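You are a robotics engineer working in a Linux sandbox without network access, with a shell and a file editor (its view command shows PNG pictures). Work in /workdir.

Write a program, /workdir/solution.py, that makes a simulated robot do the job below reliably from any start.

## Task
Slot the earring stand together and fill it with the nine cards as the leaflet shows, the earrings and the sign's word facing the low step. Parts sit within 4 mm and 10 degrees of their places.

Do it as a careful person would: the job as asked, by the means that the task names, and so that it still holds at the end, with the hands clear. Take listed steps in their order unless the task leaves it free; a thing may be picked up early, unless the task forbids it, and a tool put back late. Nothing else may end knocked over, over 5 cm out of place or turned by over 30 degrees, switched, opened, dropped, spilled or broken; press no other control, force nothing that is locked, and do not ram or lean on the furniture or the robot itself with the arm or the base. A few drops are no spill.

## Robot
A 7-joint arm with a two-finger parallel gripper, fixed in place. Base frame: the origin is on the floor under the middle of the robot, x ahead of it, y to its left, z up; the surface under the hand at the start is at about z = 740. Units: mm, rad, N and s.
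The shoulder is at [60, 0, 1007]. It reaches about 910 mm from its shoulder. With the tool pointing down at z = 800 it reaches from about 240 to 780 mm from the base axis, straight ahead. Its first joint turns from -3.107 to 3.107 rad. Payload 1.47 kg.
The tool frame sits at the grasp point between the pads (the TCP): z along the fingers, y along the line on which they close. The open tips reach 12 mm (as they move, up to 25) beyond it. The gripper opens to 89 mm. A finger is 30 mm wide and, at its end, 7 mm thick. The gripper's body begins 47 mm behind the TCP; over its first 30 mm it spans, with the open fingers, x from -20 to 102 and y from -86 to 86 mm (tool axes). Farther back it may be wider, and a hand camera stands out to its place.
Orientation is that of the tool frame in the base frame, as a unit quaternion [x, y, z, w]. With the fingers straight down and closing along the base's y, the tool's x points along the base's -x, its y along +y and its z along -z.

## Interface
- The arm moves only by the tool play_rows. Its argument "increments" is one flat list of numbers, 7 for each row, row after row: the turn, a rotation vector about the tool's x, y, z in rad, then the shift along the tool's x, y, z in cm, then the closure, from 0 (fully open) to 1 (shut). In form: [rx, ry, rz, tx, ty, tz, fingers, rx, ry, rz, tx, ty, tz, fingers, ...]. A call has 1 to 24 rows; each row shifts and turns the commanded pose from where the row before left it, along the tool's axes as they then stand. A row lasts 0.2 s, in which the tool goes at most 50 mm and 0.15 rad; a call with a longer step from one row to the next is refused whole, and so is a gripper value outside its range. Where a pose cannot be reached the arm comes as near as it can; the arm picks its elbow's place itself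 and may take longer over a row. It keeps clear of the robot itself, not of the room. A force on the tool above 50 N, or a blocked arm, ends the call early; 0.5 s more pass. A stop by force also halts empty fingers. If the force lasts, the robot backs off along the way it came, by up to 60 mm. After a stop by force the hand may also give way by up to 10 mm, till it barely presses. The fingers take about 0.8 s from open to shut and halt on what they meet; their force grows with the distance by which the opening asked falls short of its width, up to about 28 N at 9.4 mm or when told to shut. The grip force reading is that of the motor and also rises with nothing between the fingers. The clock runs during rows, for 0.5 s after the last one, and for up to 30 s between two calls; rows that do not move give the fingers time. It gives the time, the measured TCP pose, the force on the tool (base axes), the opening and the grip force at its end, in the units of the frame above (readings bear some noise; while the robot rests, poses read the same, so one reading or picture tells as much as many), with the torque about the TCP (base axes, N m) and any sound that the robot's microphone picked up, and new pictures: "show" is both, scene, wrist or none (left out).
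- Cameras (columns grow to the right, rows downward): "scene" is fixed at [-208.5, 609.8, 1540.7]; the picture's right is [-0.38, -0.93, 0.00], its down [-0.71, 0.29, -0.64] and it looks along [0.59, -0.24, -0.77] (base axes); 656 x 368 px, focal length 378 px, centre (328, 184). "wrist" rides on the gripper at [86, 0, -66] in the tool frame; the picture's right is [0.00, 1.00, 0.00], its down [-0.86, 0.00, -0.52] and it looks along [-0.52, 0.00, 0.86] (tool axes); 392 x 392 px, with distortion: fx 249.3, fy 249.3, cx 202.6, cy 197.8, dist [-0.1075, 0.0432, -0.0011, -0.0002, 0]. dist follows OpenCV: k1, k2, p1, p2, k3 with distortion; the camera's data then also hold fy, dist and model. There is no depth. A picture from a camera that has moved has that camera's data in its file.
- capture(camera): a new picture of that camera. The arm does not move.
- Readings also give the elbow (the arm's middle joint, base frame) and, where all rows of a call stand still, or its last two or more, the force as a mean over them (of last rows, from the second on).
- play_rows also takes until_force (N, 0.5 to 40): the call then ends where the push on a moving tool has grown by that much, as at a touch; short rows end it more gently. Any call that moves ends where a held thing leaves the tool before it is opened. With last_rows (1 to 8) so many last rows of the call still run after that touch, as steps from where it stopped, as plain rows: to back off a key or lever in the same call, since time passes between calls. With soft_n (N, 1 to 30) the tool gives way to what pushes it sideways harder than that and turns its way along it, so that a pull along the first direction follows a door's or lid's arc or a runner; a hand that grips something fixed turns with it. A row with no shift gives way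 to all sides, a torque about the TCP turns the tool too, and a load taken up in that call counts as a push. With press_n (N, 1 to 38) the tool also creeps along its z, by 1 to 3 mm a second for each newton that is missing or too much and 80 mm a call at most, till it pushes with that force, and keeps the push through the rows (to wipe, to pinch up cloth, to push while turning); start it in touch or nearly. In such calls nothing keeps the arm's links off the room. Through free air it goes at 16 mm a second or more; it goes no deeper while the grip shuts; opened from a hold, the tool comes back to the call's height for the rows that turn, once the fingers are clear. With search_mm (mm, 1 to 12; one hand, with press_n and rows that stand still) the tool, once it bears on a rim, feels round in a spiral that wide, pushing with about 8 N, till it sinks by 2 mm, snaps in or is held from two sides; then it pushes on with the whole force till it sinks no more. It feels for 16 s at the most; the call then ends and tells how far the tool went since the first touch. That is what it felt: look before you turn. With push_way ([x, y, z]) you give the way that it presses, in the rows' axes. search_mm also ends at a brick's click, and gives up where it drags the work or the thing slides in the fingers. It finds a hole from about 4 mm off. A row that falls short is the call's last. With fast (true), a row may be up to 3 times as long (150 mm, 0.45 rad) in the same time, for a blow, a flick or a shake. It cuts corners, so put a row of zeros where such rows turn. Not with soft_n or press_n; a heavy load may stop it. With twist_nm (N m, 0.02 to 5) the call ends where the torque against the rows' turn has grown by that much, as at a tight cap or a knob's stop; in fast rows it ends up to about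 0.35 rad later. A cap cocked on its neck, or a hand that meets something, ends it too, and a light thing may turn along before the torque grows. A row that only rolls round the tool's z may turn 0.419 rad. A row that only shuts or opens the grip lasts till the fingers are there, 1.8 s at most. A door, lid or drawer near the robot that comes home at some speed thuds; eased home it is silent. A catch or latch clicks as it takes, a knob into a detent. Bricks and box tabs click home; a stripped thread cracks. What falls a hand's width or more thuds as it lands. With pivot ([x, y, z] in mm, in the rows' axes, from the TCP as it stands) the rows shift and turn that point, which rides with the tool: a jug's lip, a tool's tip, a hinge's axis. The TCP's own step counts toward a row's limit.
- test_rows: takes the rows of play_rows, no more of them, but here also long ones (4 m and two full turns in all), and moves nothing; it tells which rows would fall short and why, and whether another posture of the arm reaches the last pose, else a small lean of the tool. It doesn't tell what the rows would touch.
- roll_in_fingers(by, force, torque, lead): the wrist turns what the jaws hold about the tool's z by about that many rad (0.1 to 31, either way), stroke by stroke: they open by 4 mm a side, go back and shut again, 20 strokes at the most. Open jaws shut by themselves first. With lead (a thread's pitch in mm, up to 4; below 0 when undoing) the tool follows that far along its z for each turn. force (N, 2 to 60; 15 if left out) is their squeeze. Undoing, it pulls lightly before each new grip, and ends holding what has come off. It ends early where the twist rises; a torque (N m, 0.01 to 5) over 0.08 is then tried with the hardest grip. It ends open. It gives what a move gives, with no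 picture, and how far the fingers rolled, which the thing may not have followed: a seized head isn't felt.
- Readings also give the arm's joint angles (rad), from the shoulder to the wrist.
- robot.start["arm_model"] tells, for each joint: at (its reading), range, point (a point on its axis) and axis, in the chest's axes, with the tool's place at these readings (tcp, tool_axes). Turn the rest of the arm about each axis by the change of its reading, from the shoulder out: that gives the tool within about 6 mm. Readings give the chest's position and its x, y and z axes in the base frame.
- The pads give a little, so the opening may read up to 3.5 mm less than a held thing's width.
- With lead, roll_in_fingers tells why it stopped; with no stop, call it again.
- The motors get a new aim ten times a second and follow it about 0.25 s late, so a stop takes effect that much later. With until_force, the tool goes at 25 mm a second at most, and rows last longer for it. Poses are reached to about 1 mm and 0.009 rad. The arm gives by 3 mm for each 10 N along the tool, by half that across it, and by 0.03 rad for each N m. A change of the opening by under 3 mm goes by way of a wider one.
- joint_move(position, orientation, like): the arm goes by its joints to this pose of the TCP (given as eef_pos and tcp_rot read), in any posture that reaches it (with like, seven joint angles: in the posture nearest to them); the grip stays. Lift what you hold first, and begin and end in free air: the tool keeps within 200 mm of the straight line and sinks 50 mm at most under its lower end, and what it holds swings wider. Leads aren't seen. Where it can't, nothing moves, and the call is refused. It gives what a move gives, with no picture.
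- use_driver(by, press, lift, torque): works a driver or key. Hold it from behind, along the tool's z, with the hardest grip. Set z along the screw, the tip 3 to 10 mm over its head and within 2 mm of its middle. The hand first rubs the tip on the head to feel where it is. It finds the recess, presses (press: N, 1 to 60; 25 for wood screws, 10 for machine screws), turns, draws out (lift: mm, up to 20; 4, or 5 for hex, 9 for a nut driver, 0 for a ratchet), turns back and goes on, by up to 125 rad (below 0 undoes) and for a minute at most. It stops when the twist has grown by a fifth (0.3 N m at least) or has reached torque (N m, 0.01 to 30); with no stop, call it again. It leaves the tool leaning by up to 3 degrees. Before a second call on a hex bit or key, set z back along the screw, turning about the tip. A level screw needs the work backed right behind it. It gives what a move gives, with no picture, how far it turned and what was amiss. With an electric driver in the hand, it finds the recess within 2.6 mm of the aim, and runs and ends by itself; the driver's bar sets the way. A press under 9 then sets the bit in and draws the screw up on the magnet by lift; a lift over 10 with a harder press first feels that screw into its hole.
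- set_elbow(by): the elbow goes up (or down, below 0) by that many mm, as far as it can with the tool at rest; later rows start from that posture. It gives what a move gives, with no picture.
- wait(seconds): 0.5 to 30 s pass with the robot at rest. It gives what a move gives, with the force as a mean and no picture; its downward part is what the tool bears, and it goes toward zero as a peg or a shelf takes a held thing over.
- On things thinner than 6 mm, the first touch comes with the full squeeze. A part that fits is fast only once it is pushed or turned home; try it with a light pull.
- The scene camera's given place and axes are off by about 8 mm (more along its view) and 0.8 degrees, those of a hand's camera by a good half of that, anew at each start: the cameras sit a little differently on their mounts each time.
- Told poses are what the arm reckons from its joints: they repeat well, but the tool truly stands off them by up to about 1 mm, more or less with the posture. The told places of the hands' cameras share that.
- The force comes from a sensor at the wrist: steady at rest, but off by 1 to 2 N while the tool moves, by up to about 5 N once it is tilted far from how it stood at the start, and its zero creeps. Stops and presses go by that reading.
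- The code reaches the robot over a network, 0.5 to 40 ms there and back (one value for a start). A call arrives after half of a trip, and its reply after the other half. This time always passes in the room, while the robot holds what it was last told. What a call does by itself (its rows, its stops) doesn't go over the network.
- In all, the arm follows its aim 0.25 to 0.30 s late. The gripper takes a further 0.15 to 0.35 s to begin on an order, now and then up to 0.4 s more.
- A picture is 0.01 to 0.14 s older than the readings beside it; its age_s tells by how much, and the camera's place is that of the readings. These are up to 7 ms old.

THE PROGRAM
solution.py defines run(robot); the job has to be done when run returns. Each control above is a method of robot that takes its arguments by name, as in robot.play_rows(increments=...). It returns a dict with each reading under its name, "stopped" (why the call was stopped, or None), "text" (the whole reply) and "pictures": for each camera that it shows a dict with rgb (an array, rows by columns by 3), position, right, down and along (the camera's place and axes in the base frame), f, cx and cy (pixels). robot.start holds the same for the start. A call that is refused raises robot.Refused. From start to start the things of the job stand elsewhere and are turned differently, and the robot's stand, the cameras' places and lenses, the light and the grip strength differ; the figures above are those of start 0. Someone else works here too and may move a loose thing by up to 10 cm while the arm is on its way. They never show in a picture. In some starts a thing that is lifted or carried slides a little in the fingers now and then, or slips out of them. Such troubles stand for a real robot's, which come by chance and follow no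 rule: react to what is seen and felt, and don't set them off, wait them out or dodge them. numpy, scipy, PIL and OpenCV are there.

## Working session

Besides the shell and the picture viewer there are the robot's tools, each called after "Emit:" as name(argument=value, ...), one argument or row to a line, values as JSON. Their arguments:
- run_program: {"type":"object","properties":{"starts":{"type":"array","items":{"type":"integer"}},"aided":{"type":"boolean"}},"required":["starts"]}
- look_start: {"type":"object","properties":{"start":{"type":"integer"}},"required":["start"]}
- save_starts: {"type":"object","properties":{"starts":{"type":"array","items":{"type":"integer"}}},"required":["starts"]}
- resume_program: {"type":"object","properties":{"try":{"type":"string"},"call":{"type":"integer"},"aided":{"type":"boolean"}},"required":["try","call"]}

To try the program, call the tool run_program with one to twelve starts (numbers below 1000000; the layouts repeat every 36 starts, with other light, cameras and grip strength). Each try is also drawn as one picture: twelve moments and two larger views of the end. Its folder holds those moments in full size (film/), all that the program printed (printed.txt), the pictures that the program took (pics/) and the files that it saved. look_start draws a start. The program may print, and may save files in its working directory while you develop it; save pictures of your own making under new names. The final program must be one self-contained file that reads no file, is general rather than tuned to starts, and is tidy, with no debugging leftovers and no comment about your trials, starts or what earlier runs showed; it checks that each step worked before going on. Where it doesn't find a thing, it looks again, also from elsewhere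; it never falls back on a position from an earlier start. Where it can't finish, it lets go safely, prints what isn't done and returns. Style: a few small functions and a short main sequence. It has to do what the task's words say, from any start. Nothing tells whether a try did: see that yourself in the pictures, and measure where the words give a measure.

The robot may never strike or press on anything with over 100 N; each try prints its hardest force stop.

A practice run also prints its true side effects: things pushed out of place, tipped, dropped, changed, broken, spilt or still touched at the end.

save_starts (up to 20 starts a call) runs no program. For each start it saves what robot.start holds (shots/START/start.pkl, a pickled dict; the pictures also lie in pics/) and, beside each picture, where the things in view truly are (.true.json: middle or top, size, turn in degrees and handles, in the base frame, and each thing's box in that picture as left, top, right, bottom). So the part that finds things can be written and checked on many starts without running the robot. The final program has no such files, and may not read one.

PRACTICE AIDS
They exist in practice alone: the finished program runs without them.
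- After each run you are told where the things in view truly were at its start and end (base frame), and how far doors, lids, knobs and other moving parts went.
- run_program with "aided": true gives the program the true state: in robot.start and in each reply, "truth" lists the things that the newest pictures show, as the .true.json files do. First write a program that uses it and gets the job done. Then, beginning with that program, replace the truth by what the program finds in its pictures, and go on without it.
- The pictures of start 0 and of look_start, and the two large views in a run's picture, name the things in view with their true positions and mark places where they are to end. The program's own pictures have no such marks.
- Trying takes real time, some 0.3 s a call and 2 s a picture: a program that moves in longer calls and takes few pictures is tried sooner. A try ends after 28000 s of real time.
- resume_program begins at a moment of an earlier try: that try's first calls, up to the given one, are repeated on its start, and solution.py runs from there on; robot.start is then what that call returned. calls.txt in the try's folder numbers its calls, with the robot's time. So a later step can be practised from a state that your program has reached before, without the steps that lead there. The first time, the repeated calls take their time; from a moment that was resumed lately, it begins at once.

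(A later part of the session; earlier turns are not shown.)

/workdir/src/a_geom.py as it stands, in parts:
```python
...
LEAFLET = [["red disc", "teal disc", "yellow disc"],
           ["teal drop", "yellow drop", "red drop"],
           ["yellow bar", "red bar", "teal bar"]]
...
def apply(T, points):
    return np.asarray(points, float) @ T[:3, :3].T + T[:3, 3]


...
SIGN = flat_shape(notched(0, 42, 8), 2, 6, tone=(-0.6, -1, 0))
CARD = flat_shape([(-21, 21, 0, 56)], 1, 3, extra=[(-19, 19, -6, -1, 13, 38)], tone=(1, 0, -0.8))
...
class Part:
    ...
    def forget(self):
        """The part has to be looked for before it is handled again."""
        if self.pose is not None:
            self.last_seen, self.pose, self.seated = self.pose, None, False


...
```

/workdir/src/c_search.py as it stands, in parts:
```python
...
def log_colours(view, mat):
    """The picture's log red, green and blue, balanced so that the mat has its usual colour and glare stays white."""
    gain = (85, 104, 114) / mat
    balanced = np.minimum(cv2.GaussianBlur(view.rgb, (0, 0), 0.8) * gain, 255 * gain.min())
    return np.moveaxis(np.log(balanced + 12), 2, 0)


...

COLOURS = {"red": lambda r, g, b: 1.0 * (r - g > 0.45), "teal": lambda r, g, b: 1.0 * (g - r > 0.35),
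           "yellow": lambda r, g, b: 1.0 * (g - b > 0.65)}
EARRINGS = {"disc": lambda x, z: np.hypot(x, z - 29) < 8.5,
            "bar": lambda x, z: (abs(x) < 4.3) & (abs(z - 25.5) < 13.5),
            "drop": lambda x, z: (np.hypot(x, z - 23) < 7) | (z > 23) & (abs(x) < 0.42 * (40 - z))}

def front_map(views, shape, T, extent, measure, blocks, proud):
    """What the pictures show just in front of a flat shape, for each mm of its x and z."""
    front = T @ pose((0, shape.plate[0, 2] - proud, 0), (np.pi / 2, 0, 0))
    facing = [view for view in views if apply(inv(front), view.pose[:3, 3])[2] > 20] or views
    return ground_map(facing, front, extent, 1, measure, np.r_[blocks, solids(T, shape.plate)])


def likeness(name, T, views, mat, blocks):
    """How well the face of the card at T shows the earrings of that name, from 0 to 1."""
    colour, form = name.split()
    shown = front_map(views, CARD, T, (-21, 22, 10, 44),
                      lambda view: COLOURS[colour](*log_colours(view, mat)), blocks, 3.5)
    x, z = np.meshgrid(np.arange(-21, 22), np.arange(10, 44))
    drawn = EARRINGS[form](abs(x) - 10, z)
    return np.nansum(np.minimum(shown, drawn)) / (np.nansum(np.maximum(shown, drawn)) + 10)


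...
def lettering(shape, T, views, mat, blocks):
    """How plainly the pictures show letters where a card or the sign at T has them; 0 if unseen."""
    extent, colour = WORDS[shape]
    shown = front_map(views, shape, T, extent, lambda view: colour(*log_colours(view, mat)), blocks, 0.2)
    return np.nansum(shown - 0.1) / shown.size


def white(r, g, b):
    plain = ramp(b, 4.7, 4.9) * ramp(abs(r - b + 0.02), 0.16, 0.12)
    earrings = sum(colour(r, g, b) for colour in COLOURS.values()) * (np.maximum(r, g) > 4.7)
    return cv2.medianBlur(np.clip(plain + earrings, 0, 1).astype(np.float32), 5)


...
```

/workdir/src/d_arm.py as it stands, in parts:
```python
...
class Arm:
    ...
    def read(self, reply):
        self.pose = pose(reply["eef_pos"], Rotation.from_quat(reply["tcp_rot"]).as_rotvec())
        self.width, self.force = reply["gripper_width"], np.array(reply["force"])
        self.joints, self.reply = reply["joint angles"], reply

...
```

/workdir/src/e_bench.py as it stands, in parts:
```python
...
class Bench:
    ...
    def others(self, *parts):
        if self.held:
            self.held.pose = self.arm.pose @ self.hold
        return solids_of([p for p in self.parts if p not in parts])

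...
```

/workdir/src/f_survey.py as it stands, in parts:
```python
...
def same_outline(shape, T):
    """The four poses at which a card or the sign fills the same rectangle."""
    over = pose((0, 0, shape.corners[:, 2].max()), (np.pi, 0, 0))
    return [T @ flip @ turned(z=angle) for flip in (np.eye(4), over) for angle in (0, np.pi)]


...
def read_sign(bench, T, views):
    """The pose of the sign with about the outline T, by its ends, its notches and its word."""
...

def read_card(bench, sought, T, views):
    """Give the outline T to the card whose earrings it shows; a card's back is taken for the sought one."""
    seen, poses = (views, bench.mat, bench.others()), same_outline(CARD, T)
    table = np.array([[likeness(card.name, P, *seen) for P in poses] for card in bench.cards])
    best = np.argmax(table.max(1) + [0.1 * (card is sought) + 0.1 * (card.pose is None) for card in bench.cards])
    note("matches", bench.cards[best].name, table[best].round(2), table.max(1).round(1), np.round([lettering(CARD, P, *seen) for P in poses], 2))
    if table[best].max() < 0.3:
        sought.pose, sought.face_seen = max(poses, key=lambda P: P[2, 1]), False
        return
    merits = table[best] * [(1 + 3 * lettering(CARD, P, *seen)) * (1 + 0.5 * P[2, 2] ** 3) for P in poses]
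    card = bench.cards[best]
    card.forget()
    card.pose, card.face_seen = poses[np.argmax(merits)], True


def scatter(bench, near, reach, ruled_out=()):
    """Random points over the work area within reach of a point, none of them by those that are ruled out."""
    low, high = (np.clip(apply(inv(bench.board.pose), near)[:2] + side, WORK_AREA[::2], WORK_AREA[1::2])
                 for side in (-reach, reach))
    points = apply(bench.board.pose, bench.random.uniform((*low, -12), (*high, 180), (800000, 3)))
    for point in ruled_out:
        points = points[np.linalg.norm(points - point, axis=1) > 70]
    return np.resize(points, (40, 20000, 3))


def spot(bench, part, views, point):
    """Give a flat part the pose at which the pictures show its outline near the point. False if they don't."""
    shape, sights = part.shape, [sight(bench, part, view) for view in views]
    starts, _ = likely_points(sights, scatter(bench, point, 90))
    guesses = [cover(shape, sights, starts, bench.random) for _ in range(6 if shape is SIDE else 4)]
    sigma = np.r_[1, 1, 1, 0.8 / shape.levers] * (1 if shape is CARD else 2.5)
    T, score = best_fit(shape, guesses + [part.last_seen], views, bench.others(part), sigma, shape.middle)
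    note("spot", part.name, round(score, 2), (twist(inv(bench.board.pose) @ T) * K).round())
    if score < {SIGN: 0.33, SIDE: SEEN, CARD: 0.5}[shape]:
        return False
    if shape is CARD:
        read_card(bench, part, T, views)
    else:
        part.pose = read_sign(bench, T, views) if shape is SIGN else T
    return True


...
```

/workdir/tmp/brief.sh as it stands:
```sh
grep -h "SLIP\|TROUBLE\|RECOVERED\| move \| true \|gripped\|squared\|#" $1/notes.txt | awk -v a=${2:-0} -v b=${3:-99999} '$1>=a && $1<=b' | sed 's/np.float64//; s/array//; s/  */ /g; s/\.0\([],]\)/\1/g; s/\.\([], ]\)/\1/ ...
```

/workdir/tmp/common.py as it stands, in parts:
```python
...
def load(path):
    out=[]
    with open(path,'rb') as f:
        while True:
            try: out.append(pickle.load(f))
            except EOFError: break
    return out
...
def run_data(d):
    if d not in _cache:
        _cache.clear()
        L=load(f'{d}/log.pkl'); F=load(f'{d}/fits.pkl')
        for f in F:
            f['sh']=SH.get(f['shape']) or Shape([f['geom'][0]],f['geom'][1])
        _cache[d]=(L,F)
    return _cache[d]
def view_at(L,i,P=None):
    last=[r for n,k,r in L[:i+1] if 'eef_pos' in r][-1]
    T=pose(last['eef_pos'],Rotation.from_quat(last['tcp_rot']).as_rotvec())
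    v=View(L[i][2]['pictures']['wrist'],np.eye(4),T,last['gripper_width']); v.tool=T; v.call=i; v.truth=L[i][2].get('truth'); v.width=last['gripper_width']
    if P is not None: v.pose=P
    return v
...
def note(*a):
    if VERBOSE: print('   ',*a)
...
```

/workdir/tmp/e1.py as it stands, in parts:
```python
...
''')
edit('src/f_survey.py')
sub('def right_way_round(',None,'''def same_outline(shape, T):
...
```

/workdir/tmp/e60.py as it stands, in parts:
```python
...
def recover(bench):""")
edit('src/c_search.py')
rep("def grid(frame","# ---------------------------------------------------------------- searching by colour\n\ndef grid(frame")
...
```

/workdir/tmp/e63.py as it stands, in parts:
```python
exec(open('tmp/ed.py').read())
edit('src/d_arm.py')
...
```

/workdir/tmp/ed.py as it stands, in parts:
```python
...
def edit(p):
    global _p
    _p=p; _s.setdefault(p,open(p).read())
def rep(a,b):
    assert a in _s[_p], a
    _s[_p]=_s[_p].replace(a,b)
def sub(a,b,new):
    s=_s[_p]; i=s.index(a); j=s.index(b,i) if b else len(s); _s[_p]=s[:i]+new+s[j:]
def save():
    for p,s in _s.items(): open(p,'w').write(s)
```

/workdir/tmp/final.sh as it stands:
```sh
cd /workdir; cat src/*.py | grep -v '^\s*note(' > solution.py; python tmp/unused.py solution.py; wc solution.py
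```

View /workdir/tmp/v.png

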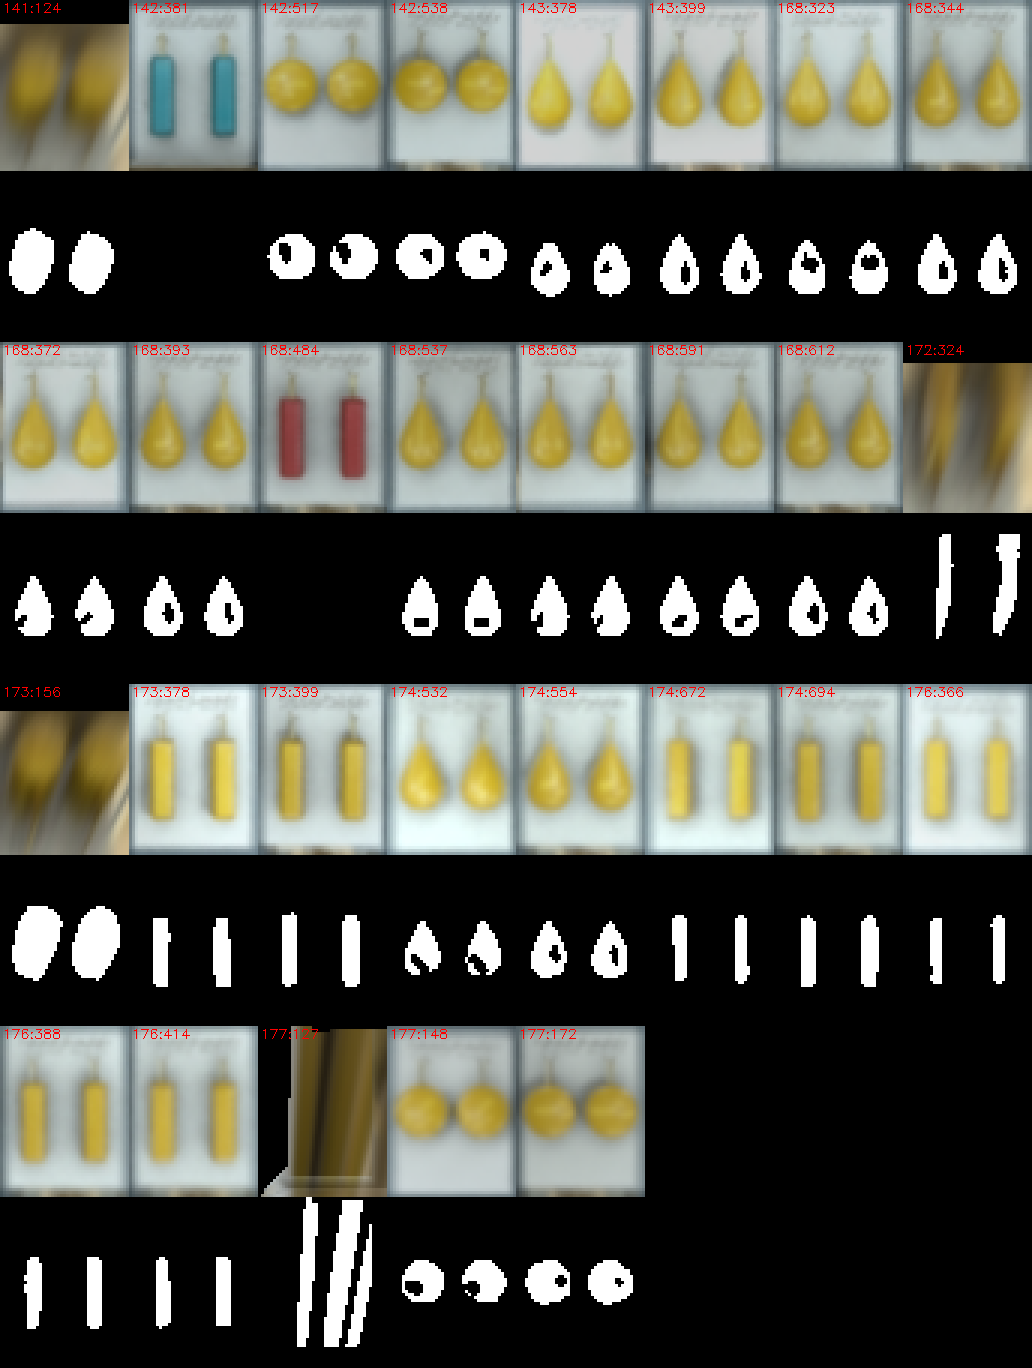

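```bash
cd /workdir && cat > tmp/e64.py <<'E'
exec(open('tmp/ed.py').read())
edit('src/c_search.py')
sub('COLOURS = {','EARRINGS = {','''# Above 1 an earring stands out from all else in the room, above 0.6 from its card.
COLOURS = {"red": lambda r, g, b: (r - g) / 0.45, "teal": lambda r, g, b: (g - r) / 0.35,
           "yellow": lambda r, g, b: (g - b) / 0.65}
''')
rep("lambda view: COLOURS[colour](*log_colours(view, mat)), blocks, 3.5)","lambda view: 1.0 * (COLOURS[colour](*log_colours(view, mat)) > 0.6), blocks, 3.5)")
rep("sum(colour(r, g, b) for colour in","sum(colour(r, g, b) > 1 for colour in")
edit('src/f_survey.py')
sub('def read_card(','def scatter(','''def apart(card_pose, other_pose):
    return np.linalg.norm(apply(card_pose - other_pose, CARD.middle))


def read_card(bench, T, views):
    """Give the outline T to the card whose earrings it shows, or else to the card that was lost nearest to it."""
    seen, poses = (views, bench.mat, bench.others()), same_outline(CARD, T)
    sought = min((card for card in bench.cards if card.lost), key=lambda card: apart(T, card.last_seen))
    table = np.array([[likeness(card.name, P, *seen) for P in poses] for card in bench.cards])
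    doubt = 0.1 if table.max() < 0.65 else 0.02
    best = np.argmax(table.max(1) + [doubt * (card is sought) + doubt * card.lost for card in bench.cards])
    note("matches", bench.cards[best].name, table[best].round(2), table.max(1).round(1), np.round([lettering(CARD, P, *seen) for P in poses], 2))
    if table[best].max() >= 0.3:
        merits = table[best] * [(1 + 3 * lettering(CARD, P, *seen)) * (1 + 0.5 * P[2, 2] ** 3) for P in poses]
        card = bench.cards[best]
        card.forget()
        card.pose, card.face_seen = poses[np.argmax(merits)], True
    elif all(card.lost or apart(T, card.pose) > 16 for card in bench.cards):
        sought.pose, sought.face_seen = max(poses, key=lambda P: P[2, 1]), False
    else:
        return False
    return True


''')
rep("""        read_card(bench, part, T, views)
    else:
        part.pose = read_sign(bench, T, views) if shape is SIGN else T
    return True""","""        return read_card(bench, T, views)
    part.pose = read_sign(bench, T, views) if shape is SIGN else T
    return True""")
save()
E
python tmp/e64.py; cat > tmp/t64.py <<'E'
exec(open('/workdir/tmp/common.py').read())
names=[n for r in LEAFLET for n in r]
out=[];out2=[]
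for d in sorted(glob.glob('/workdir/runs/04[045]_*')):
    ls=[l for l in open(d+'/notes.txt') if ' matches ' in l]
    L,F=run_data(d)
    fs=[f for f in F if f['who']=='name_cards']
    calls=sorted({c for f in fs for c,_ in f['views']})[-3:]; P={c:p for f in fs for c,p in f['views']}
    fronts=[view_at(L,c,P[c]) for c in calls]
    t=np.array([[likeness(nm,f['T'],[fronts[i//3]],f['mat'],f['blocks']) for nm in names] for i,f in enumerate(fs)])
    s=np.sort(t,1); out2.append('%s %.2f/%.2f%s'%(d[-3:],s[:,-1].min(),(s[:,-1]-s[:,-2]).min(),'' if len(set(t.argmax(1)))==9 else '!!'))
    for l in ls:
        n=int(l.split()[0]); fs=[f for f in F if f['n']==n and f['who']=='spot' and f['shape']=='CARD'][:5]
        f=max(fs,key=lambda f:f['score']); views=[view_at(L,c,P) for c,P in f['views']]
        t=np.array([max(likeness(nm,P,views,f['mat'],f['blocks']) for P in same_outline(CARD,f['T'])) for nm in names]); o=np.argsort(-t)
        if t.max()>0.1: out.append('%s:%d %s %.2f/%.2f'%(d[-3:],n,'' if names[o[0]]==' '.join(l.split()[2:4]) else names[o[0]].upper(),t[o[0]],t[o[1]]))
print(' | '.join(out)); print(' | '.join(out2))
E
OMP_NUM_THREADS=1 timeout 500 python tmp/t64.py
```

```text
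141:124  0.51/0.51 | 142:381  0.82/0.56 | 142:381 TEAL BAR 0.82/0.56 | 142:517  0.74/0.49 | 142:538  0.75/0.48 | 142:578  0.81/0.55 | 142:588  0.81/0.55 | 142:598  0.81/0.55 | 143:378  0.70/0.54 | 143:399  0.71/0.55 | 143:464  0.74/0.60 | 143:487  0.72/0.59 | 143:517  0.72/0.59 | 143:555  0.73/0.59 | 143:637  0.72/0.59 | 143:659  0.72/0.59 | 163:310  0.58/0.41 | 163:341  0.76/0.55 | 168:323  0.69/0.52 | 168:344  0.74/0.56 | 168:372  0.75/0.57 | 168:393  0.74/0.56 | 168:461  0.75/0.55 | 168:484  0.75/0.54 | 168:484 RED BAR 0.75/0.54 | 168:537  0.72/0.57 | 168:563  0.75/0.57 | 168:591  0.72/0.53 | 168:612  0.75/0.57 | 172:205 RED BAR 0.63/0.62 | 172:324  0.49/0.40 | 173:156 YELLOW BAR 0.45/0.44 | 173:378  0.55/0.42 | 173:399  0.67/0.48 | 174:419  0.81/0.53 | 174:442  0.82/0.54 | 174:532 YELLOW DROP 0.74/0.54 | 174:554 YELLOW DROP 0.69/0.53 | 174:650 YELLOW DISC 0.25/0.22 | 174:672 YELLOW BAR 0.55/0.43 | 174:694 YELLOW BAR 0.65/0.51 | 175:171  0.52/0.28 | 175:282  0.54/0.44 | 176:190  0.76/0.50 | 176:211  0.76/0.50 | 176:366  0.49/0.40 | 176:388  0.68/0.52 | 176:414  0.70/0.55 | 177:127 YELLOW BAR 0.35/0.35 | 177:148  0.72/0.49 | 177:172  0.74/0.49 | 177:346  0.55/0.43 | 177:368  0.74/0.55 | 177:395  0.74/0.55 | 177:440  0.74/0.55 | 177:460  0.74/0.56
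140 0.65/0.01 | 141 0.66/0.02 | 142 0.67/0.04 | 143 0.65/0.02 | 144 0.65/0.01 | 145 0.64/0.01 | 146 0.68/0.06 | 147 0.66/0.03 | 148 0.66/0.01 | 149 0.67/0.04 | 160 0.67/0.01 | 161 0.66/0.02 | 162 0.65/0.01 | 163 0.64/0.01!! | 164 0.68/0.04 | 165 0.67/0.04 | 166 0.66/0.03 | 167 0.67/0.03 | 168 0.68/0.04 | 169 0.65/0.02!! | 170 0.69/0.07 | 171 0.66/0.02 | 172 0.65/0.01 | 173 0.66/0.01 | 174 0.65/0.01!! | 175 0.63/0.00!! | 176 0.68/0.02 | 177 0.70/0.08
```

```bash
cd /workdir && cat > tmp/t65.py <<'E'
exec(open('/workdir/tmp/common.py').read())
names=[n for r in LEAFLET for n in r]
def mask(nm,T,views,f,th): return front_map(views,CARD,T,(-21,22,6,50),lambda v:1.0*(COLOURS[nm.split()[0]](*log_colours(v,f['mat']))>th),f['blocks'],3.5)
out=[]
for d in sorted(glob.glob('/workdir/runs/04[045]_*'))[int(sys.argv[1])::2]:
    ls=[l for l in open(d+'/notes.txt') if ' matches ' in l]
    L,F=run_data(d)
    fs=[f for f in F if f['who']=='name_cards']
    calls=sorted({c for f in fs for c,_ in f['views']})[-3:]; P={c:p for f in fs for c,p in f['views']}
    fronts=[view_at(L,c,P[c]) for c in calls]
    order=[int(v) for v in [l for l in open(d+'/notes.txt') if ' cards ' in l][0].split('[')[1].split(']')[0].split()]
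    for nm,i in zip([n for r in LEAFLET for n in r[::-1]],order):
        out.append(('S',d[-3:],nm,[mask(nm,fs[i]['T'],[fronts[i//3]],fs[i],th) for th in (.6,.8,1)]))
    for l in ls:
        n=int(l.split()[0]); fs=[f for f in F if f['n']==n and f['who']=='spot' and f['shape']=='CARD'][:5]
        f=max(fs,key=lambda f:f['score']); views=[view_at(L,c,P) for c,P in f['views']]
        nm=' '.join(l.split()[2:4]); k='%s:%d'%(d[-3:],n)
        nm={'174:532':'yellow drop','174:554':'yellow drop','174:672':'yellow bar','174:694':'yellow bar','174:650':'yellow bar'}.get(k,nm)
        sc=[(likeness(nm,P,views,f['mat'],f['blocks'])*(1+3*lettering(CARD,P,views,f['mat'],f['blocks']))*(1+.5*P[2,2]**3),P) for P in same_outline(CARD,f['T'])]
        s,P=max(sc,key=lambda x:x[0])
        if s>0.15: out.append(('F' if P[2,2]<.8 else 'U',k,nm,[mask(nm,P,views,f,th) for th in (.6,.8,1)]))
pickle.dump(out,open('/workdir/tmp/masks%s.pkl'%sys.argv[1],'wb'))
E
export OMP_NUM_THREADS=1; python tmp/t65.py 0 & python tmp/t65.py 1; wait; cat > tmp/t66.py <<'E'
exec(open('/workdir/tmp/common.py').read())
M=load('/workdir/tmp/masks0.pkl')[0]+load('/workdir/tmp/masks1.pkl')[0]
for kind in 'FS':
    for form in EARRINGS:
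        m=np.nanmean([x[3][0] for x in M if x[0]==kind and form in x[2]],0)
        print(kind,form,' '.join('%d'%round(v/2) for v in np.nansum(m,1)), '| x', round(np.nansum(m*abs(np.arange(-21,22)))/np.nansum(m),1))
x,z=np.meshgrid(np.arange(-21,22),np.arange(6,50))
for form in EARRINGS: print('T',form,' '.join('%d'%round(v/2) for v in EARRINGS[form](abs(x)-10,z).sum(1)))
E
python tmp/t66.py 2>/dev/null
```

```text
F disc 1 1 1 1 1 1 1 1 1 1 1 1 1 2 6 9 12 14 15 16 16 16 15 15 15 15 15 14 12 9 6 2 2 1 1 1 1 1 1 1 1 1 1 1 | x 9.8
F bar 0 0 0 0 0 1 5 6 7 7 7 7 7 7 7 7 7 7 7 7 7 7 7 7 7 7 7 7 6 6 6 5 1 0 0 0 0 0 0 0 0 0 0 0 | x 10.2
F drop 0 0 0 0 0 0 0 0 1 5 9 11 12 13 13 13 13 13 12 12 12 11 11 10 9 8 7 6 5 4 3 1 0 0 0 0 0 0 0 0 0 0 0 0 | x 10.2
S disc 0 0 0 0 0 0 0 0 0 0 0 0 1 4 7 10 12 14 15 17 17 18 18 18 17 17 16 15 14 13 11 9 5 2 0 0 0 0 0 0 0 0 0 0 | x 10.1
S bar 0 1 4 5 7 7 7 7 8 8 8 8 8 8 7 8 8 8 8 8 8 8 8 8 8 8 8 8 8 7 7 6 5 5 3 1 0 0 0 0 0 0 0 0 | x 10.2
S drop 0 0 0 0 0 0 0 1 3 6 9 11 12 13 13 14 14 14 14 14 13 13 12 11 10 10 9 8 7 6 4 2 1 0 0 0 0 0 0 0 0 0 0 0 | x 10.1
T disc 0 0 0 0 0 0 0 0 0 0 0 0 0 0 0 5 9 13 13 15 15 17 17 17 17 17 15 15 13 13 9 5 0 0 0 0 0 0 0 0 0 0 0 0
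T bar 0 0 0 0 0 0 0 9 9 9 9 9 9 9 9 9 9 9 9 9 9 9 9 9 9 9 9 9 9 9 9 9 9 0 0 0 0 0 0 0 0 0 0 0
T drop 0 0 0 0 0 0 0 0 0 0 0 7 9 11 13 13 13 13 13 13 13 11 11 9 9 7 7 5 5 5 3 3 1 1 0 0 0 0 0 0 0 0 0 0
```

```bash
cd /workdir && cat > tmp/t67.py <<'E'
exec(open('/workdir/tmp/common.py').read())
M=load('/workdir/tmp/masks0.pkl')[0]+load('/workdir/tmp/masks1.pkl')[0]
x,z=np.meshgrid(np.arange(-21,22),np.arange(6,50))
NEW={"disc": lambda x, z: np.hypot(x, z - 28) < 8.7,"bar": lambda x, z: (abs(x) < 3.5) & (abs(z - 24) < 14),"drop": lambda x, z: (np.hypot(x, z - 21.5) < 7) | (z > 21.5) & (abs(x) < np.minimum(0.5 * (38 - z), 6.5))}
for lab,E,lo in (('old',EARRINGS,4),('new',NEW,4),('new',NEW,2)):
  D={f:E[f](abs(x)-10,z)[lo:38] for f in E}
  for k,th in enumerate((.6,.8,1)):
    s=lab+' %d %.1f'%(lo,th)
    for kind in 'SFU':
        mar=[];top=[]
        for c in M:
            if c[0]!=kind or c[1] in('177:127','174:650'): continue
            m=c[3][k][lo:38]; v={f:np.nansum(np.minimum(m,D[f]))/(np.nansum(np.maximum(m,D[f]))+10) for f in D}
            t=v.pop(c[2].split()[1]); mar.append(t-max(v.values())); top.append(t)
        s+=' | %s top %.2f %.2f margin %s'%(kind,min(top),np.median(top),np.percentile(mar,[0,10,50]).round(2))
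    print(s)
E
python tmp/t67.py
```

```text
old 4 0.6 | S top 0.63 0.75 margin [-0.02  0.06  0.21] | F top 0.49 0.74 margin [0.09 0.13 0.18] | U top 0.41 0.48 margin [-0.03 -0.03 -0.01]
old 4 0.8 | S top 0.61 0.78 margin [0.06 0.13 0.19] | F top 0.40 0.67 margin [0.06 0.09 0.17] | U top 0.37 0.53 margin [-0.   -0.    0.01]
old 4 1.0 | S top 0.52 0.78 margin [0.08 0.11 0.21] | F top 0.34 0.58 margin [0.02 0.04 0.16] | U top 0.30 0.65 margin [-0.    0.01  0.04]
new 4 0.6 | S top 0.66 0.79 margin [0.12 0.18 0.28] | F top 0.49 0.78 margin [0.16 0.2  0.27] | U top 0.35 0.46 margin [-0.03  0.01  0.07]
new 4 0.8 | S top 0.67 0.80 margin [0.16 0.22 0.3 ] | F top 0.36 0.74 margin [0.15 0.16 0.28] | U top 0.31 0.55 margin [-0.03  0.    0.1 ]
new 4 1.0 | S top 0.66 0.77 margin [0.14 0.22 0.29] | F top 0.34 0.64 margin [0.09 0.13 0.24] | U top 0.26 0.66 margin [0.   0.01 0.12]
new 2 0.6 | S top 0.63 0.78 margin [0.12 0.17 0.27] | F top 0.49 0.78 margin [0.16 0.2  0.27] | U top 0.35 0.43 margin [-0.03  0.01  0.07]
new 2 0.8 | S top 0.64 0.79 margin [0.16 0.22 0.29] | F top 0.36 0.74 margin [0.15 0.16 0.28] | U top 0.31 0.55 margin [-0.03  0.    0.1 ]
new 2 1.0 | S top 0.65 0.77 margin [0.14 0.22 0.28] | F top 0.34 0.64 margin [0.09 0.13 0.24] | U top 0.26 0.66 margin [0.   0.01 0.12]
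```

```bash
cd /workdir && cat > tmp/e65.py <<'E'
exec(open('tmp/ed.py').read())
edit('src/c_search.py')
rep("above 0.6 from","above 0.7 from"); rep("> 0.6), blocks, 3.5)","> 0.7), blocks, 3.5)")
sub('EARRINGS = {','def front_map','''EARRINGS = {"disc": lambda x, z: np.hypot(x, z - 28) < 8.7,
            "bar": lambda x, z: (abs(x) < 3.5) & (abs(z - 24) < 14),
            "drop": lambda x, z: np.hypot(x, np.minimum(z - 21.5, 0)) < np.minimum(19 - z / 2, 6.9)}


''')
edit('src/f_survey.py')
rep("""    doubt = 0.1 if table.max() < 0.65 else 0.02
""","")
rep("[doubt * (card is sought) + doubt * card.lost for","[0.05 * (card is sought) + 0.05 * card.lost for")
save()
E
python tmp/e65.py; python tmp/t67.py | head -2; sed -i 's/> 140:/> 170:/' tmp/slip.py; sh tmp/final.sh; cp -r src tmp/src_v32; cat src/*.py tmp/dbg.py tmp/slip.py tmp/c1.py > solution.py; grep -n "def close_on" -A12 src/g_hand.py
```

```text
old 4 0.6 | S top 0.66 0.79 margin [0.12 0.17 0.28] | F top 0.49 0.78 margin [0.15 0.19 0.27] | U top 0.35 0.46 margin [-0.03  0.01  0.07]
old 4 0.8 | S top 0.67 0.80 margin [0.16 0.23 0.3 ] | F top 0.36 0.74 margin [0.15 0.16 0.27] | U top 0.31 0.55 margin [-0.03  0.    0.1 ]
unused in ink {'b', 'r'}
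unused def run
unused attrs set()
undefined {'trouble'}
173 functions; longest [(19, 'calibrate'), (19, 'line_up'), (19, 'pick'), (21, 'find_again'), (22, 'edge_pinches')]
 1810 11445 85569 solution.py
204:def close_on(bench, part, grip, path):
205-    """Shut the fingers at the first of these poses, go through the others, and lift the part clear."""
206-    arm = bench.arm
207-    note("shut", arm.width, arm.force)
208-    if grip.lifts:  # A slanting pinch creeps off the edge unless the lift follows at once.
209-        arm.closure = 1.0
210-        arm.play([raised(path[1], 0.3), raised(path[1], 0.8), *path[2:]], until_force=15)
211-    else:
212-        arm.grip(0)
213-    note("gripped", part.name, arm.width, arm.force, arm.reply["gripper_force"], round(grip.cost, 2), len(path))
214-    off_centre = untwist(twist(inv(arm.pose) @ path[-1]) * (1, 0, 1, 0, 1, 0) * (len(path) == 1))
215-    bench.held, bench.grip, bench.hold, bench.origin = part, grip, off_centre @ inv(grip.taken), arm.pose
216-    earrings = part.shape is CARD and unit(grip.retreat)[2] < 0.9
```

Emit:
run_program(
  starts=[172,173,174,177],
  aided=true,
)

```text
start 172: the program ran to its end; ended at 1649 s after 633 calls; force stops 0; side effects: none; picture: runs/048_start172/film.png
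truly, at the start (base frame, mm): stepped side middle [610.0, 334.0, 847.0], turned -45.0 degrees; stepped side middle [674.0, 271.0, 847.0], turned -45.0 degrees; slotted rail middle [340.0, 243.0, 749.0], turned 136.0 degrees; red disc earring card middle [183.0, 544.0, 786.0], turned -45.0 degrees; teal disc earring card middle [266.0, 539.0, 786.0], turned -45.0 degrees; yellow disc earring card middle [101.0, 549.0, 786.0], turned -45.0 degrees; slotted rail middle [567.0, 85.0, 761.0], turned -12.0 degrees; teal drop earring card middle [178.0, 626.0, 786.0], turned -45.0 degrees; yellow drop earring card middle [188.0, 461.0, 786.0], turned -45.0 degrees; red drop earring card middle [227.0, 500.0, 786.0], turned -45.0 degrees; slotted rail middle [568.0, 228.0, 761.0], turned -45.0 degrees; yellow bar earring card middle [144.0, 505.0, 786.0], turned -45.0 degrees; red bar earring card middle [139.0, 588.0, 786.0], turned -45.0 degrees; teal bar earring card middle [222.0, 583.0, 786.0], turned -45.0 degrees; earrings sign middle [308.0, 654.0, 773.0], turned -45.0 degrees
truly, at the end (base frame, mm): stepped side middle [371.0, 499.0, 851.0], turned -45.0 degrees; stepped side middle [491.0, 378.0, 851.0], turned -45.0 degrees; slotted rail middle [456.0, 463.0, 863.0], turned 134.0 degrees; red disc earring card middle [351.0, 434.0, 823.0], turned -45.0 degrees; teal disc earring card middle [389.0, 396.0, 823.0], turned -45.0 degrees; yellow disc earring card middle [74.0, 525.0, 747.0], turned -47.0 degrees; slotted rail middle [425.0, 431.0, 829.0], turned -46.0 degrees; teal drop earring card middle [382.0, 465.0, 857.0], turned -46.0 degrees; yellow drop earring card middle [420.0, 427.0, 857.0], turned -46.0 degrees; red drop earring card middle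 [458.0, 388.0, 857.0], turned -46.0 degrees; slotted rail middle [393.0, 400.0, 795.0], turned -45.0 degrees; yellow bar earring card middle [413.0, 497.0, 891.0], turned -46.0 degrees; red bar earring card middle [451.0, 459.0, 891.0], turned -46.0 degrees; teal bar earring card middle [489.0, 420.0, 891.0], turned -46.0 degrees; earrings sign middle [476.0, 483.0, 941.0], turned -45.0 degrees; earring stand base middle [431.0, 438.0, 761.0], turned -45.0 degrees
yellow disc: it slipped out
yellow disc: there is no room to grip it
red bar: it slipped out
red bar: it slipped out
yellow disc: the fingers missed it
yellow disc: the fingers missed it
yellow disc: the fingers missed it
yellow disc: the fingers missed it
yellow disc: the fingers missed it
yellow disc: the fingers missed it
yellow disc: CAP
sign: it slipped out
yellow disc: CAP
yellow disc: CAP
yellow disc: CAP
yellow disc: CAP
The work can't go on.
Not done: yellow disc

start 173: the program ran to its end; ended at 1514 s after 564 calls; force stops 0; side effects: none; picture: runs/048_start173/film.png
truly, at the start (base frame, mm): stepped side middle [540.0, 405.0, 847.0], turned -45.0 degrees; stepped side middle [603.0, 342.0, 847.0], turned -45.0 degrees; slotted rail middle [421.0, 223.0, 761.0], turned -45.0 degrees; red disc earring card middle [113.0, 615.0, 786.0], turned -45.0 degrees; teal disc earring card middle [195.0, 610.0, 786.0], turned -45.0 degrees; yellow disc earring card middle [30.0, 620.0, 786.0], turned -45.0 degrees; slotted rail middle [459.0, 261.0, 761.0], turned -45.0 degrees; teal drop earring card middle [107.0, 697.0, 786.0], turned -45.0 degrees; yellow drop earring card middle [117.0, 532.0, 786.0], turned -45.0 degrees; red drop earring card middle [156.0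, 571.0, 786.0], turned -45.0 degrees; slotted rail middle [684.0, 293.0, 752.0], turned -136.0 degrees; yellow bar earring card middle [74.0, 576.0, 786.0], turned -45.0 degrees; red bar earring card middle [69.0, 658.0, 786.0], turned -45.0 degrees; teal bar earring card middle [151.0, 653.0, 786.0], turned -45.0 degrees; earrings sign middle [237.0, 725.0, 773.0], turned -45.0 degrees; earring stand board middle [343.0, 491.0, 753.0], turned -45.0 degrees
truly, at the end (base frame, mm): stepped side middle [300.0, 569.0, 851.0], turned -45.0 degrees; stepped side middle [421.0, 449.0, 851.0], turned -45.0 degrees; slotted rail middle [354.0, 502.0, 829.0], turned -45.0 degrees; red disc earring card middle [281.0, 504.0, 823.0], turned -45.0 degrees; teal disc earring card middle [319.0, 466.0, 823.0], turned -45.0 degrees; yellow disc earring card middle [357.0, 428.0, 823.0], turned -45.0 degrees; slotted rail middle [323.0, 471.0, 795.0], turned -45.0 degrees; teal drop earring card middle [311.0, 535.0, 857.0], turned -45.0 degrees; yellow drop earring card middle [350.0, 497.0, 857.0], turned -45.0 degrees; red drop earring card middle [387.0, 459.0, 857.0], turned -45.0 degrees; slotted rail middle [385.0, 533.0, 863.0], turned -45.0 degrees; yellow bar earring card middle [342.0, 567.0, 891.0], turned -45.0 degrees; red bar earring card middle [380.0, 529.0, 891.0], turned -45.0 degrees; teal bar earring card middle [419.0, 491.0, 891.0], turned -45.0 degrees; earrings sign middle [405.0, 554.0, 941.0], turned -45.0 degrees; earring stand base middle [361.0, 509.0, 761.0], turned -45.0 degrees
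teal disc: it slipped out
teal disc: there is no room to grip it
red bar: it slipped out
teal disc: the fingers missed it
sign: it slipped out
The stand is complete.

start 174: the program ran to its end; ended at 1896 s after 707 calls; force stops 0; side effects: none; picture: runs/048_start174/film.png
truly, at the start (base frame, mm): stepped side middle [618.0, 5.0, 847.0], turned -90.0 degrees; stepped side middle [618.0, -85.0, 847.0], turned -90.0 degrees; slotted rail middle [650.0, -165.0, 759.0], turned -161.0 degrees; red disc earring card middle [464.0, 455.0, 786.0], turned -90.0 degrees; teal disc earring card middle [519.0, 393.0, 786.0], turned -90.0 degrees; yellow disc earring card middle [409.0, 517.0, 786.0], turned -90.0 degrees; slotted rail middle [409.0, -17.0, 761.0], turned 121.0 degrees; teal drop earring card middle [519.0, 517.0, 786.0], turned -90.0 degrees; yellow drop earring card middle [409.0, 393.0, 786.0], turned -90.0 degrees; red drop earring card middle [464.0, 393.0, 786.0], turned -90.0 degrees; slotted rail middle [513.0, -40.0, 761.0], turned -90.0 degrees; yellow bar earring card middle [409.0, 455.0, 786.0], turned -90.0 degrees; red bar earring card middle [464.0, 517.0, 786.0], turned -90.0 degrees; teal bar earring card middle [519.0, 455.0, 786.0], turned -90.0 degrees; earrings sign middle [630.0, 445.0, 773.0], turned -90.0 degrees
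truly, at the end (base frame, mm): stepped side middle [565.0, 290.0, 851.0], turned -90.0 degrees; stepped side middle [565.0, 119.0, 851.0], turned -90.0 degrees; slotted rail middle [511.0, 205.0, 795.0], turned -90.0 degrees; red disc earring card middle [505.0, 259.0, 823.0], turned -90.0 degrees; teal disc earring card middle [505.0, 204.0, 823.0], turned -90.0 degrees; yellow disc earring card middle [505.0, 151.0, 823.0], turned -90.0 degrees; slotted rail middle [555.0, 205.0, 829.0], turned 90.0 degrees; teal drop earring card middle [548.0, 259.0, 857.0], turned -90.0 degrees; yellow drop earring card middle [549.0, 205.0, 857.0], turned -90.0 degrees; red drop earring card middle [549.0, 151.0, 857.0], turned -90.0 degrees; slotted rail middle [584.0, 205.0, 862.0], turned -81.0 degrees; yellow bar earring card middle [558.0, 257.0, 880.0], turned -81.0 degrees; red bar earring card middle [562.0, 203.0, 880.0], turned -81.0 degrees; teal bar earring card middle [571.0, 150.0, 886.0], turned -81.0 degrees; earrings sign middle [615.0, 395.0, 783.0], turned -90.0 degrees; earring stand base middle [565.0, 205.0, 761.0], turned -90.0 degrees
red drop: it slipped out
red drop: the fingers missed it
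red drop: the fingers missed it
teal drop: it slipped out
teal drop: the fingers missed it
teal drop: there is no room to grip it
sign: it slipped out
sign: it could not be lined up
sign: it could not be lined up
sign: it could not be lined up
sign: it could not be lined up
sign: CAP
sign: CAP
sign: CAP
The work can't go on.
Not done: sign

start 177: the program ran to its end; ended at 1645 s after 601 calls; force stops 0; side effects: none; picture: runs/048_start177/film.png
truly, at the start (base frame, mm): stepped side middle [504.0, 441.0, 847.0], turned -45.0 degrees; stepped side middle [568.0, 377.0, 847.0], turned -45.0 degrees; slotted rail middle [385.0, 258.0, 761.0], turned -45.0 degrees; red disc earring card middle [77.0, 650.0, 786.0], turned -45.0 degrees; teal disc earring card middle [160.0, 645.0, 786.0], turned -45.0 degrees; yellow disc earring card middle [-5.0, 655.0, 786.0], turned -45.0 degrees; slotted rail middle [424.0, 296.0, 761.0], turned -45.0 degrees; teal drop earring card middle [72.0, 733.0, 786.0], turned -45.0 degrees; yellow drop earring card middle [82.0, 567.0, 786.0], turned -45.0 degrees; red drop earring card middle [121.0, 606.0, 786.0], turned -45.0 degrees; slotted rail middle [462.0, 334.0, 761.0], turned -45.0 degrees; yellow bar earring card middle [38.0, 611.0, 786.0], turned -45.0 degrees; red bar earring card middle [33.0, 694.0, 786.0], turned -45.0 degrees; teal bar earring card middle [116.0, 689.0, 786.0], turned -45.0 degrees; earrings sign middle [202.0, 760.0, 773.0], turned -45.0 degrees; earring stand base middle [325.0, 544.0, 761.0], turned -45.0 degrees
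truly, at the end (base frame, mm): stepped side middle [265.0, 604.0, 851.0], turned -45.0 degrees; stepped side middle [385.0, 484.0, 851.0], turned -45.0 degrees; slotted rail middle [350.0, 569.0, 863.0], turned -45.0 degrees; red disc earring card middle [244.0, 541.0, 823.0], turned -45.0 degrees; teal disc earring card middle [283.0, 503.0, 823.0], turned -45.0 degrees; yellow disc earring card middle [321.0, 464.0, 823.0], turned -45.0 degrees; slotted rail middle [318.0, 538.0, 829.0], turned -45.0 degrees; teal drop earring card middle [275.0, 572.0, 857.0], turned -45.0 degrees; yellow drop earring card middle [313.0, 533.0, 857.0], turned -45.0 degrees; red drop earring card middle [351.0, 495.0, 857.0], turned -45.0 degrees; slotted rail middle [287.0, 507.0, 795.0], turned -45.0 degrees; yellow bar earring card middle [307.0, 603.0, 891.0], turned -45.0 degrees; red bar earring card middle [345.0, 564.0, 891.0], turned -45.0 degrees; teal bar earring card middle [383.0, 526.0, 891.0], turned -45.0 degrees; earrings sign middle [244.0, 463.0, 754.0], turned -45.0 degrees; earring stand base middle [325.0, 545.0, 761.0], turned -45.0 degrees
yellow disc: it slipped out
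red drop: the fingers met something
teal drop: it slipped out
sign: it slipped out
sign: the fingers met something
sign: the fingers missed it
sign: the fingers missed it
sign: CAP
sign: CAP
sign: CAP
The work can't go on.
Not done: sign
```

```bash
cd /workdir; for s in 174 177; do echo == $s; n=$(grep "SLIP sign" runs/048_start$s/notes.txt | cut -d' ' -f1); sh tmp/brief.sh runs/048_start$s $n | grep -v "push on the tool\|CAP\|slipped" | head -24; done; grep -h "gripped.* 11$" runs/048*/notes.txt | awk '{print $3,$4,$5,$(NF-1)}' | sed 's/\[[-0-9.]*//' | tr '\n' '|'; echo; grep -B8 -m1 "met something" runs/048_start177/notes.txt | cut -c1-140
```

```text
== 174
513 SLIP sign 9 22 0.0
533 true sign [([-191, 47, 30], 6)] seen (([-190, 47, 31]), 6, (-0.0))
556 TROUBLE it could not be lined up
583 true sign [([-190, 47, 30], 6)] seen (([-189, 46, 30]), 6, (-0.0))
606 TROUBLE it could not be lined up
629 true sign [([-190, 48, 30], 6)] seen (([-189, 47, 31]), 6, (-0.0))
652 TROUBLE it could not be lined up
675 true sign [([-190, 50, 30], 6)] seen (([-189, 50, 30]), 6, (-0.0))
698 TROUBLE it could not be lined up
706 TROUBLE The work can't go on.
== 177
434 SLIP sign 9 22 0.0
453 true sign [([-175, 48, 78], 39)] seen (([-175, 49, 79]), 40, (-0.06))
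453 move sign 1.87 4.0 0 [ 241 -142 60 -48 -28 -28]
461 TROUBLE the fingers met something
481 true sign [([-175, 50, 78], 40)] seen (([-175, 51, 79]), 40, (-0.12))
481 move sign 1.95 4.0 0 [ 241 -142 60 -48 -28 -28]
487 gripped sign 0.0 1.95 1
489 TROUBLE the fingers missed it
507 true sign [([-187, 70, 17], 94)] seen (([-187, 71, 19]), 95, (-0.99))
507 move sign 2.33 4.0 10 [ 262 -103 36 -144 -0 -0]
514 gripped sign 4.0 2.33 11
536 true sign [([263, -102, 1], 90)] seen (([ 262, -102, 1]), 91, (-1.0))
536 move sign 1.05 42 0 [ 245 42 16 0 -127 127]
543 gripped sign 42.0 1.05 1
560 true sign [([244, 21, 15], 90)] seen (([245, 21, 15]), 91, (-1.0))
560 move sign 1.13 4.0 10 [ 0 -135 0 0 0 0]
566 gripped sign 4.0 1.13 11
587 true sign [([1, -115, 1], 90)] seen (([ 1, -137, 23]), 4, (0.06))
596 TROUBLE the fingers missed it
600 TROUBLE The work can't go on.
red bar 1.9 1.13|red bar 1.9 1.13|yellow disc 0.0 2.89|yellow disc 0.0 2.74|yellow disc 0.0 2.74|yellow disc 0.0 2.82|yellow disc 0.0 2.82|yellow disc 0.0 2.89|red bar 2.4 1.33|teal disc 0.0 2.89|teal disc 2.0 2.97|teal disc 2.0 0.93|sign 4.0  1.64|sign 4.0  0.93|red drop 2.0 1.82|teal drop 0.0 2.54|red drop 2.0 0.93|teal drop 2.0 2.54|teal drop 2.0 1.13|yellow disc 5.2 2.06|yellow disc 2.0 0.93|teal drop 7.5 1.7|teal drop 2.0 0.93|sign 4.0  2.33|sign 4.0  1.13|
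221   fit see_stand STAND 0.58 [-0.5 -0.2  0.6  0.1 -0.   0.1]
221   fit line_up RAIL 0.56 [-0.1 -0.   0.   0.   0.   0. ]
223    push 5.7 [ 0.1 -0.3  0. ]
224    push 0.6 [-0.7  0.6 -0. ]
224 inserted red disc (0, 0) 0.6 [1.1 0.4 0.6]
228   fit see_stand STAND 0.56 [-0.   0.1 -0.6  0.1  0.   0.1]
228 check red disc 0.66 [-0.1  0.5  3.1  2.6  0.1  0. ]
230   fit pick CARD 0.28 [-0.1 -0.2 -0.   0.9 -0.   0. ]
233 TROUBLE the fingers met something
```

```bash
cd /workdir && sh tmp/final.sh && wc -l solution.py && grep -n "note(\|print(" solution.py | head -30; ls runs | tail -5
```

```text
unused in ink {'r', 'b'}
unused def run
unused attrs set()
undefined {'trouble'}
173 functions; longest [(19, 'calibrate'), (19, 'line_up'), (19, 'pick'), (21, 'find_again'), (22, 'edge_pinches')]
 1810 11445 85569 solution.py
1810 solution.py
1782:            print(f"{part.name}: {trouble}")
1807:        print(trouble)
1810:    print("Not done: " + ", ".join(missing) if missing else "The stand is complete.")
047_start176
048_start172
048_start173
048_start174
048_start177
```

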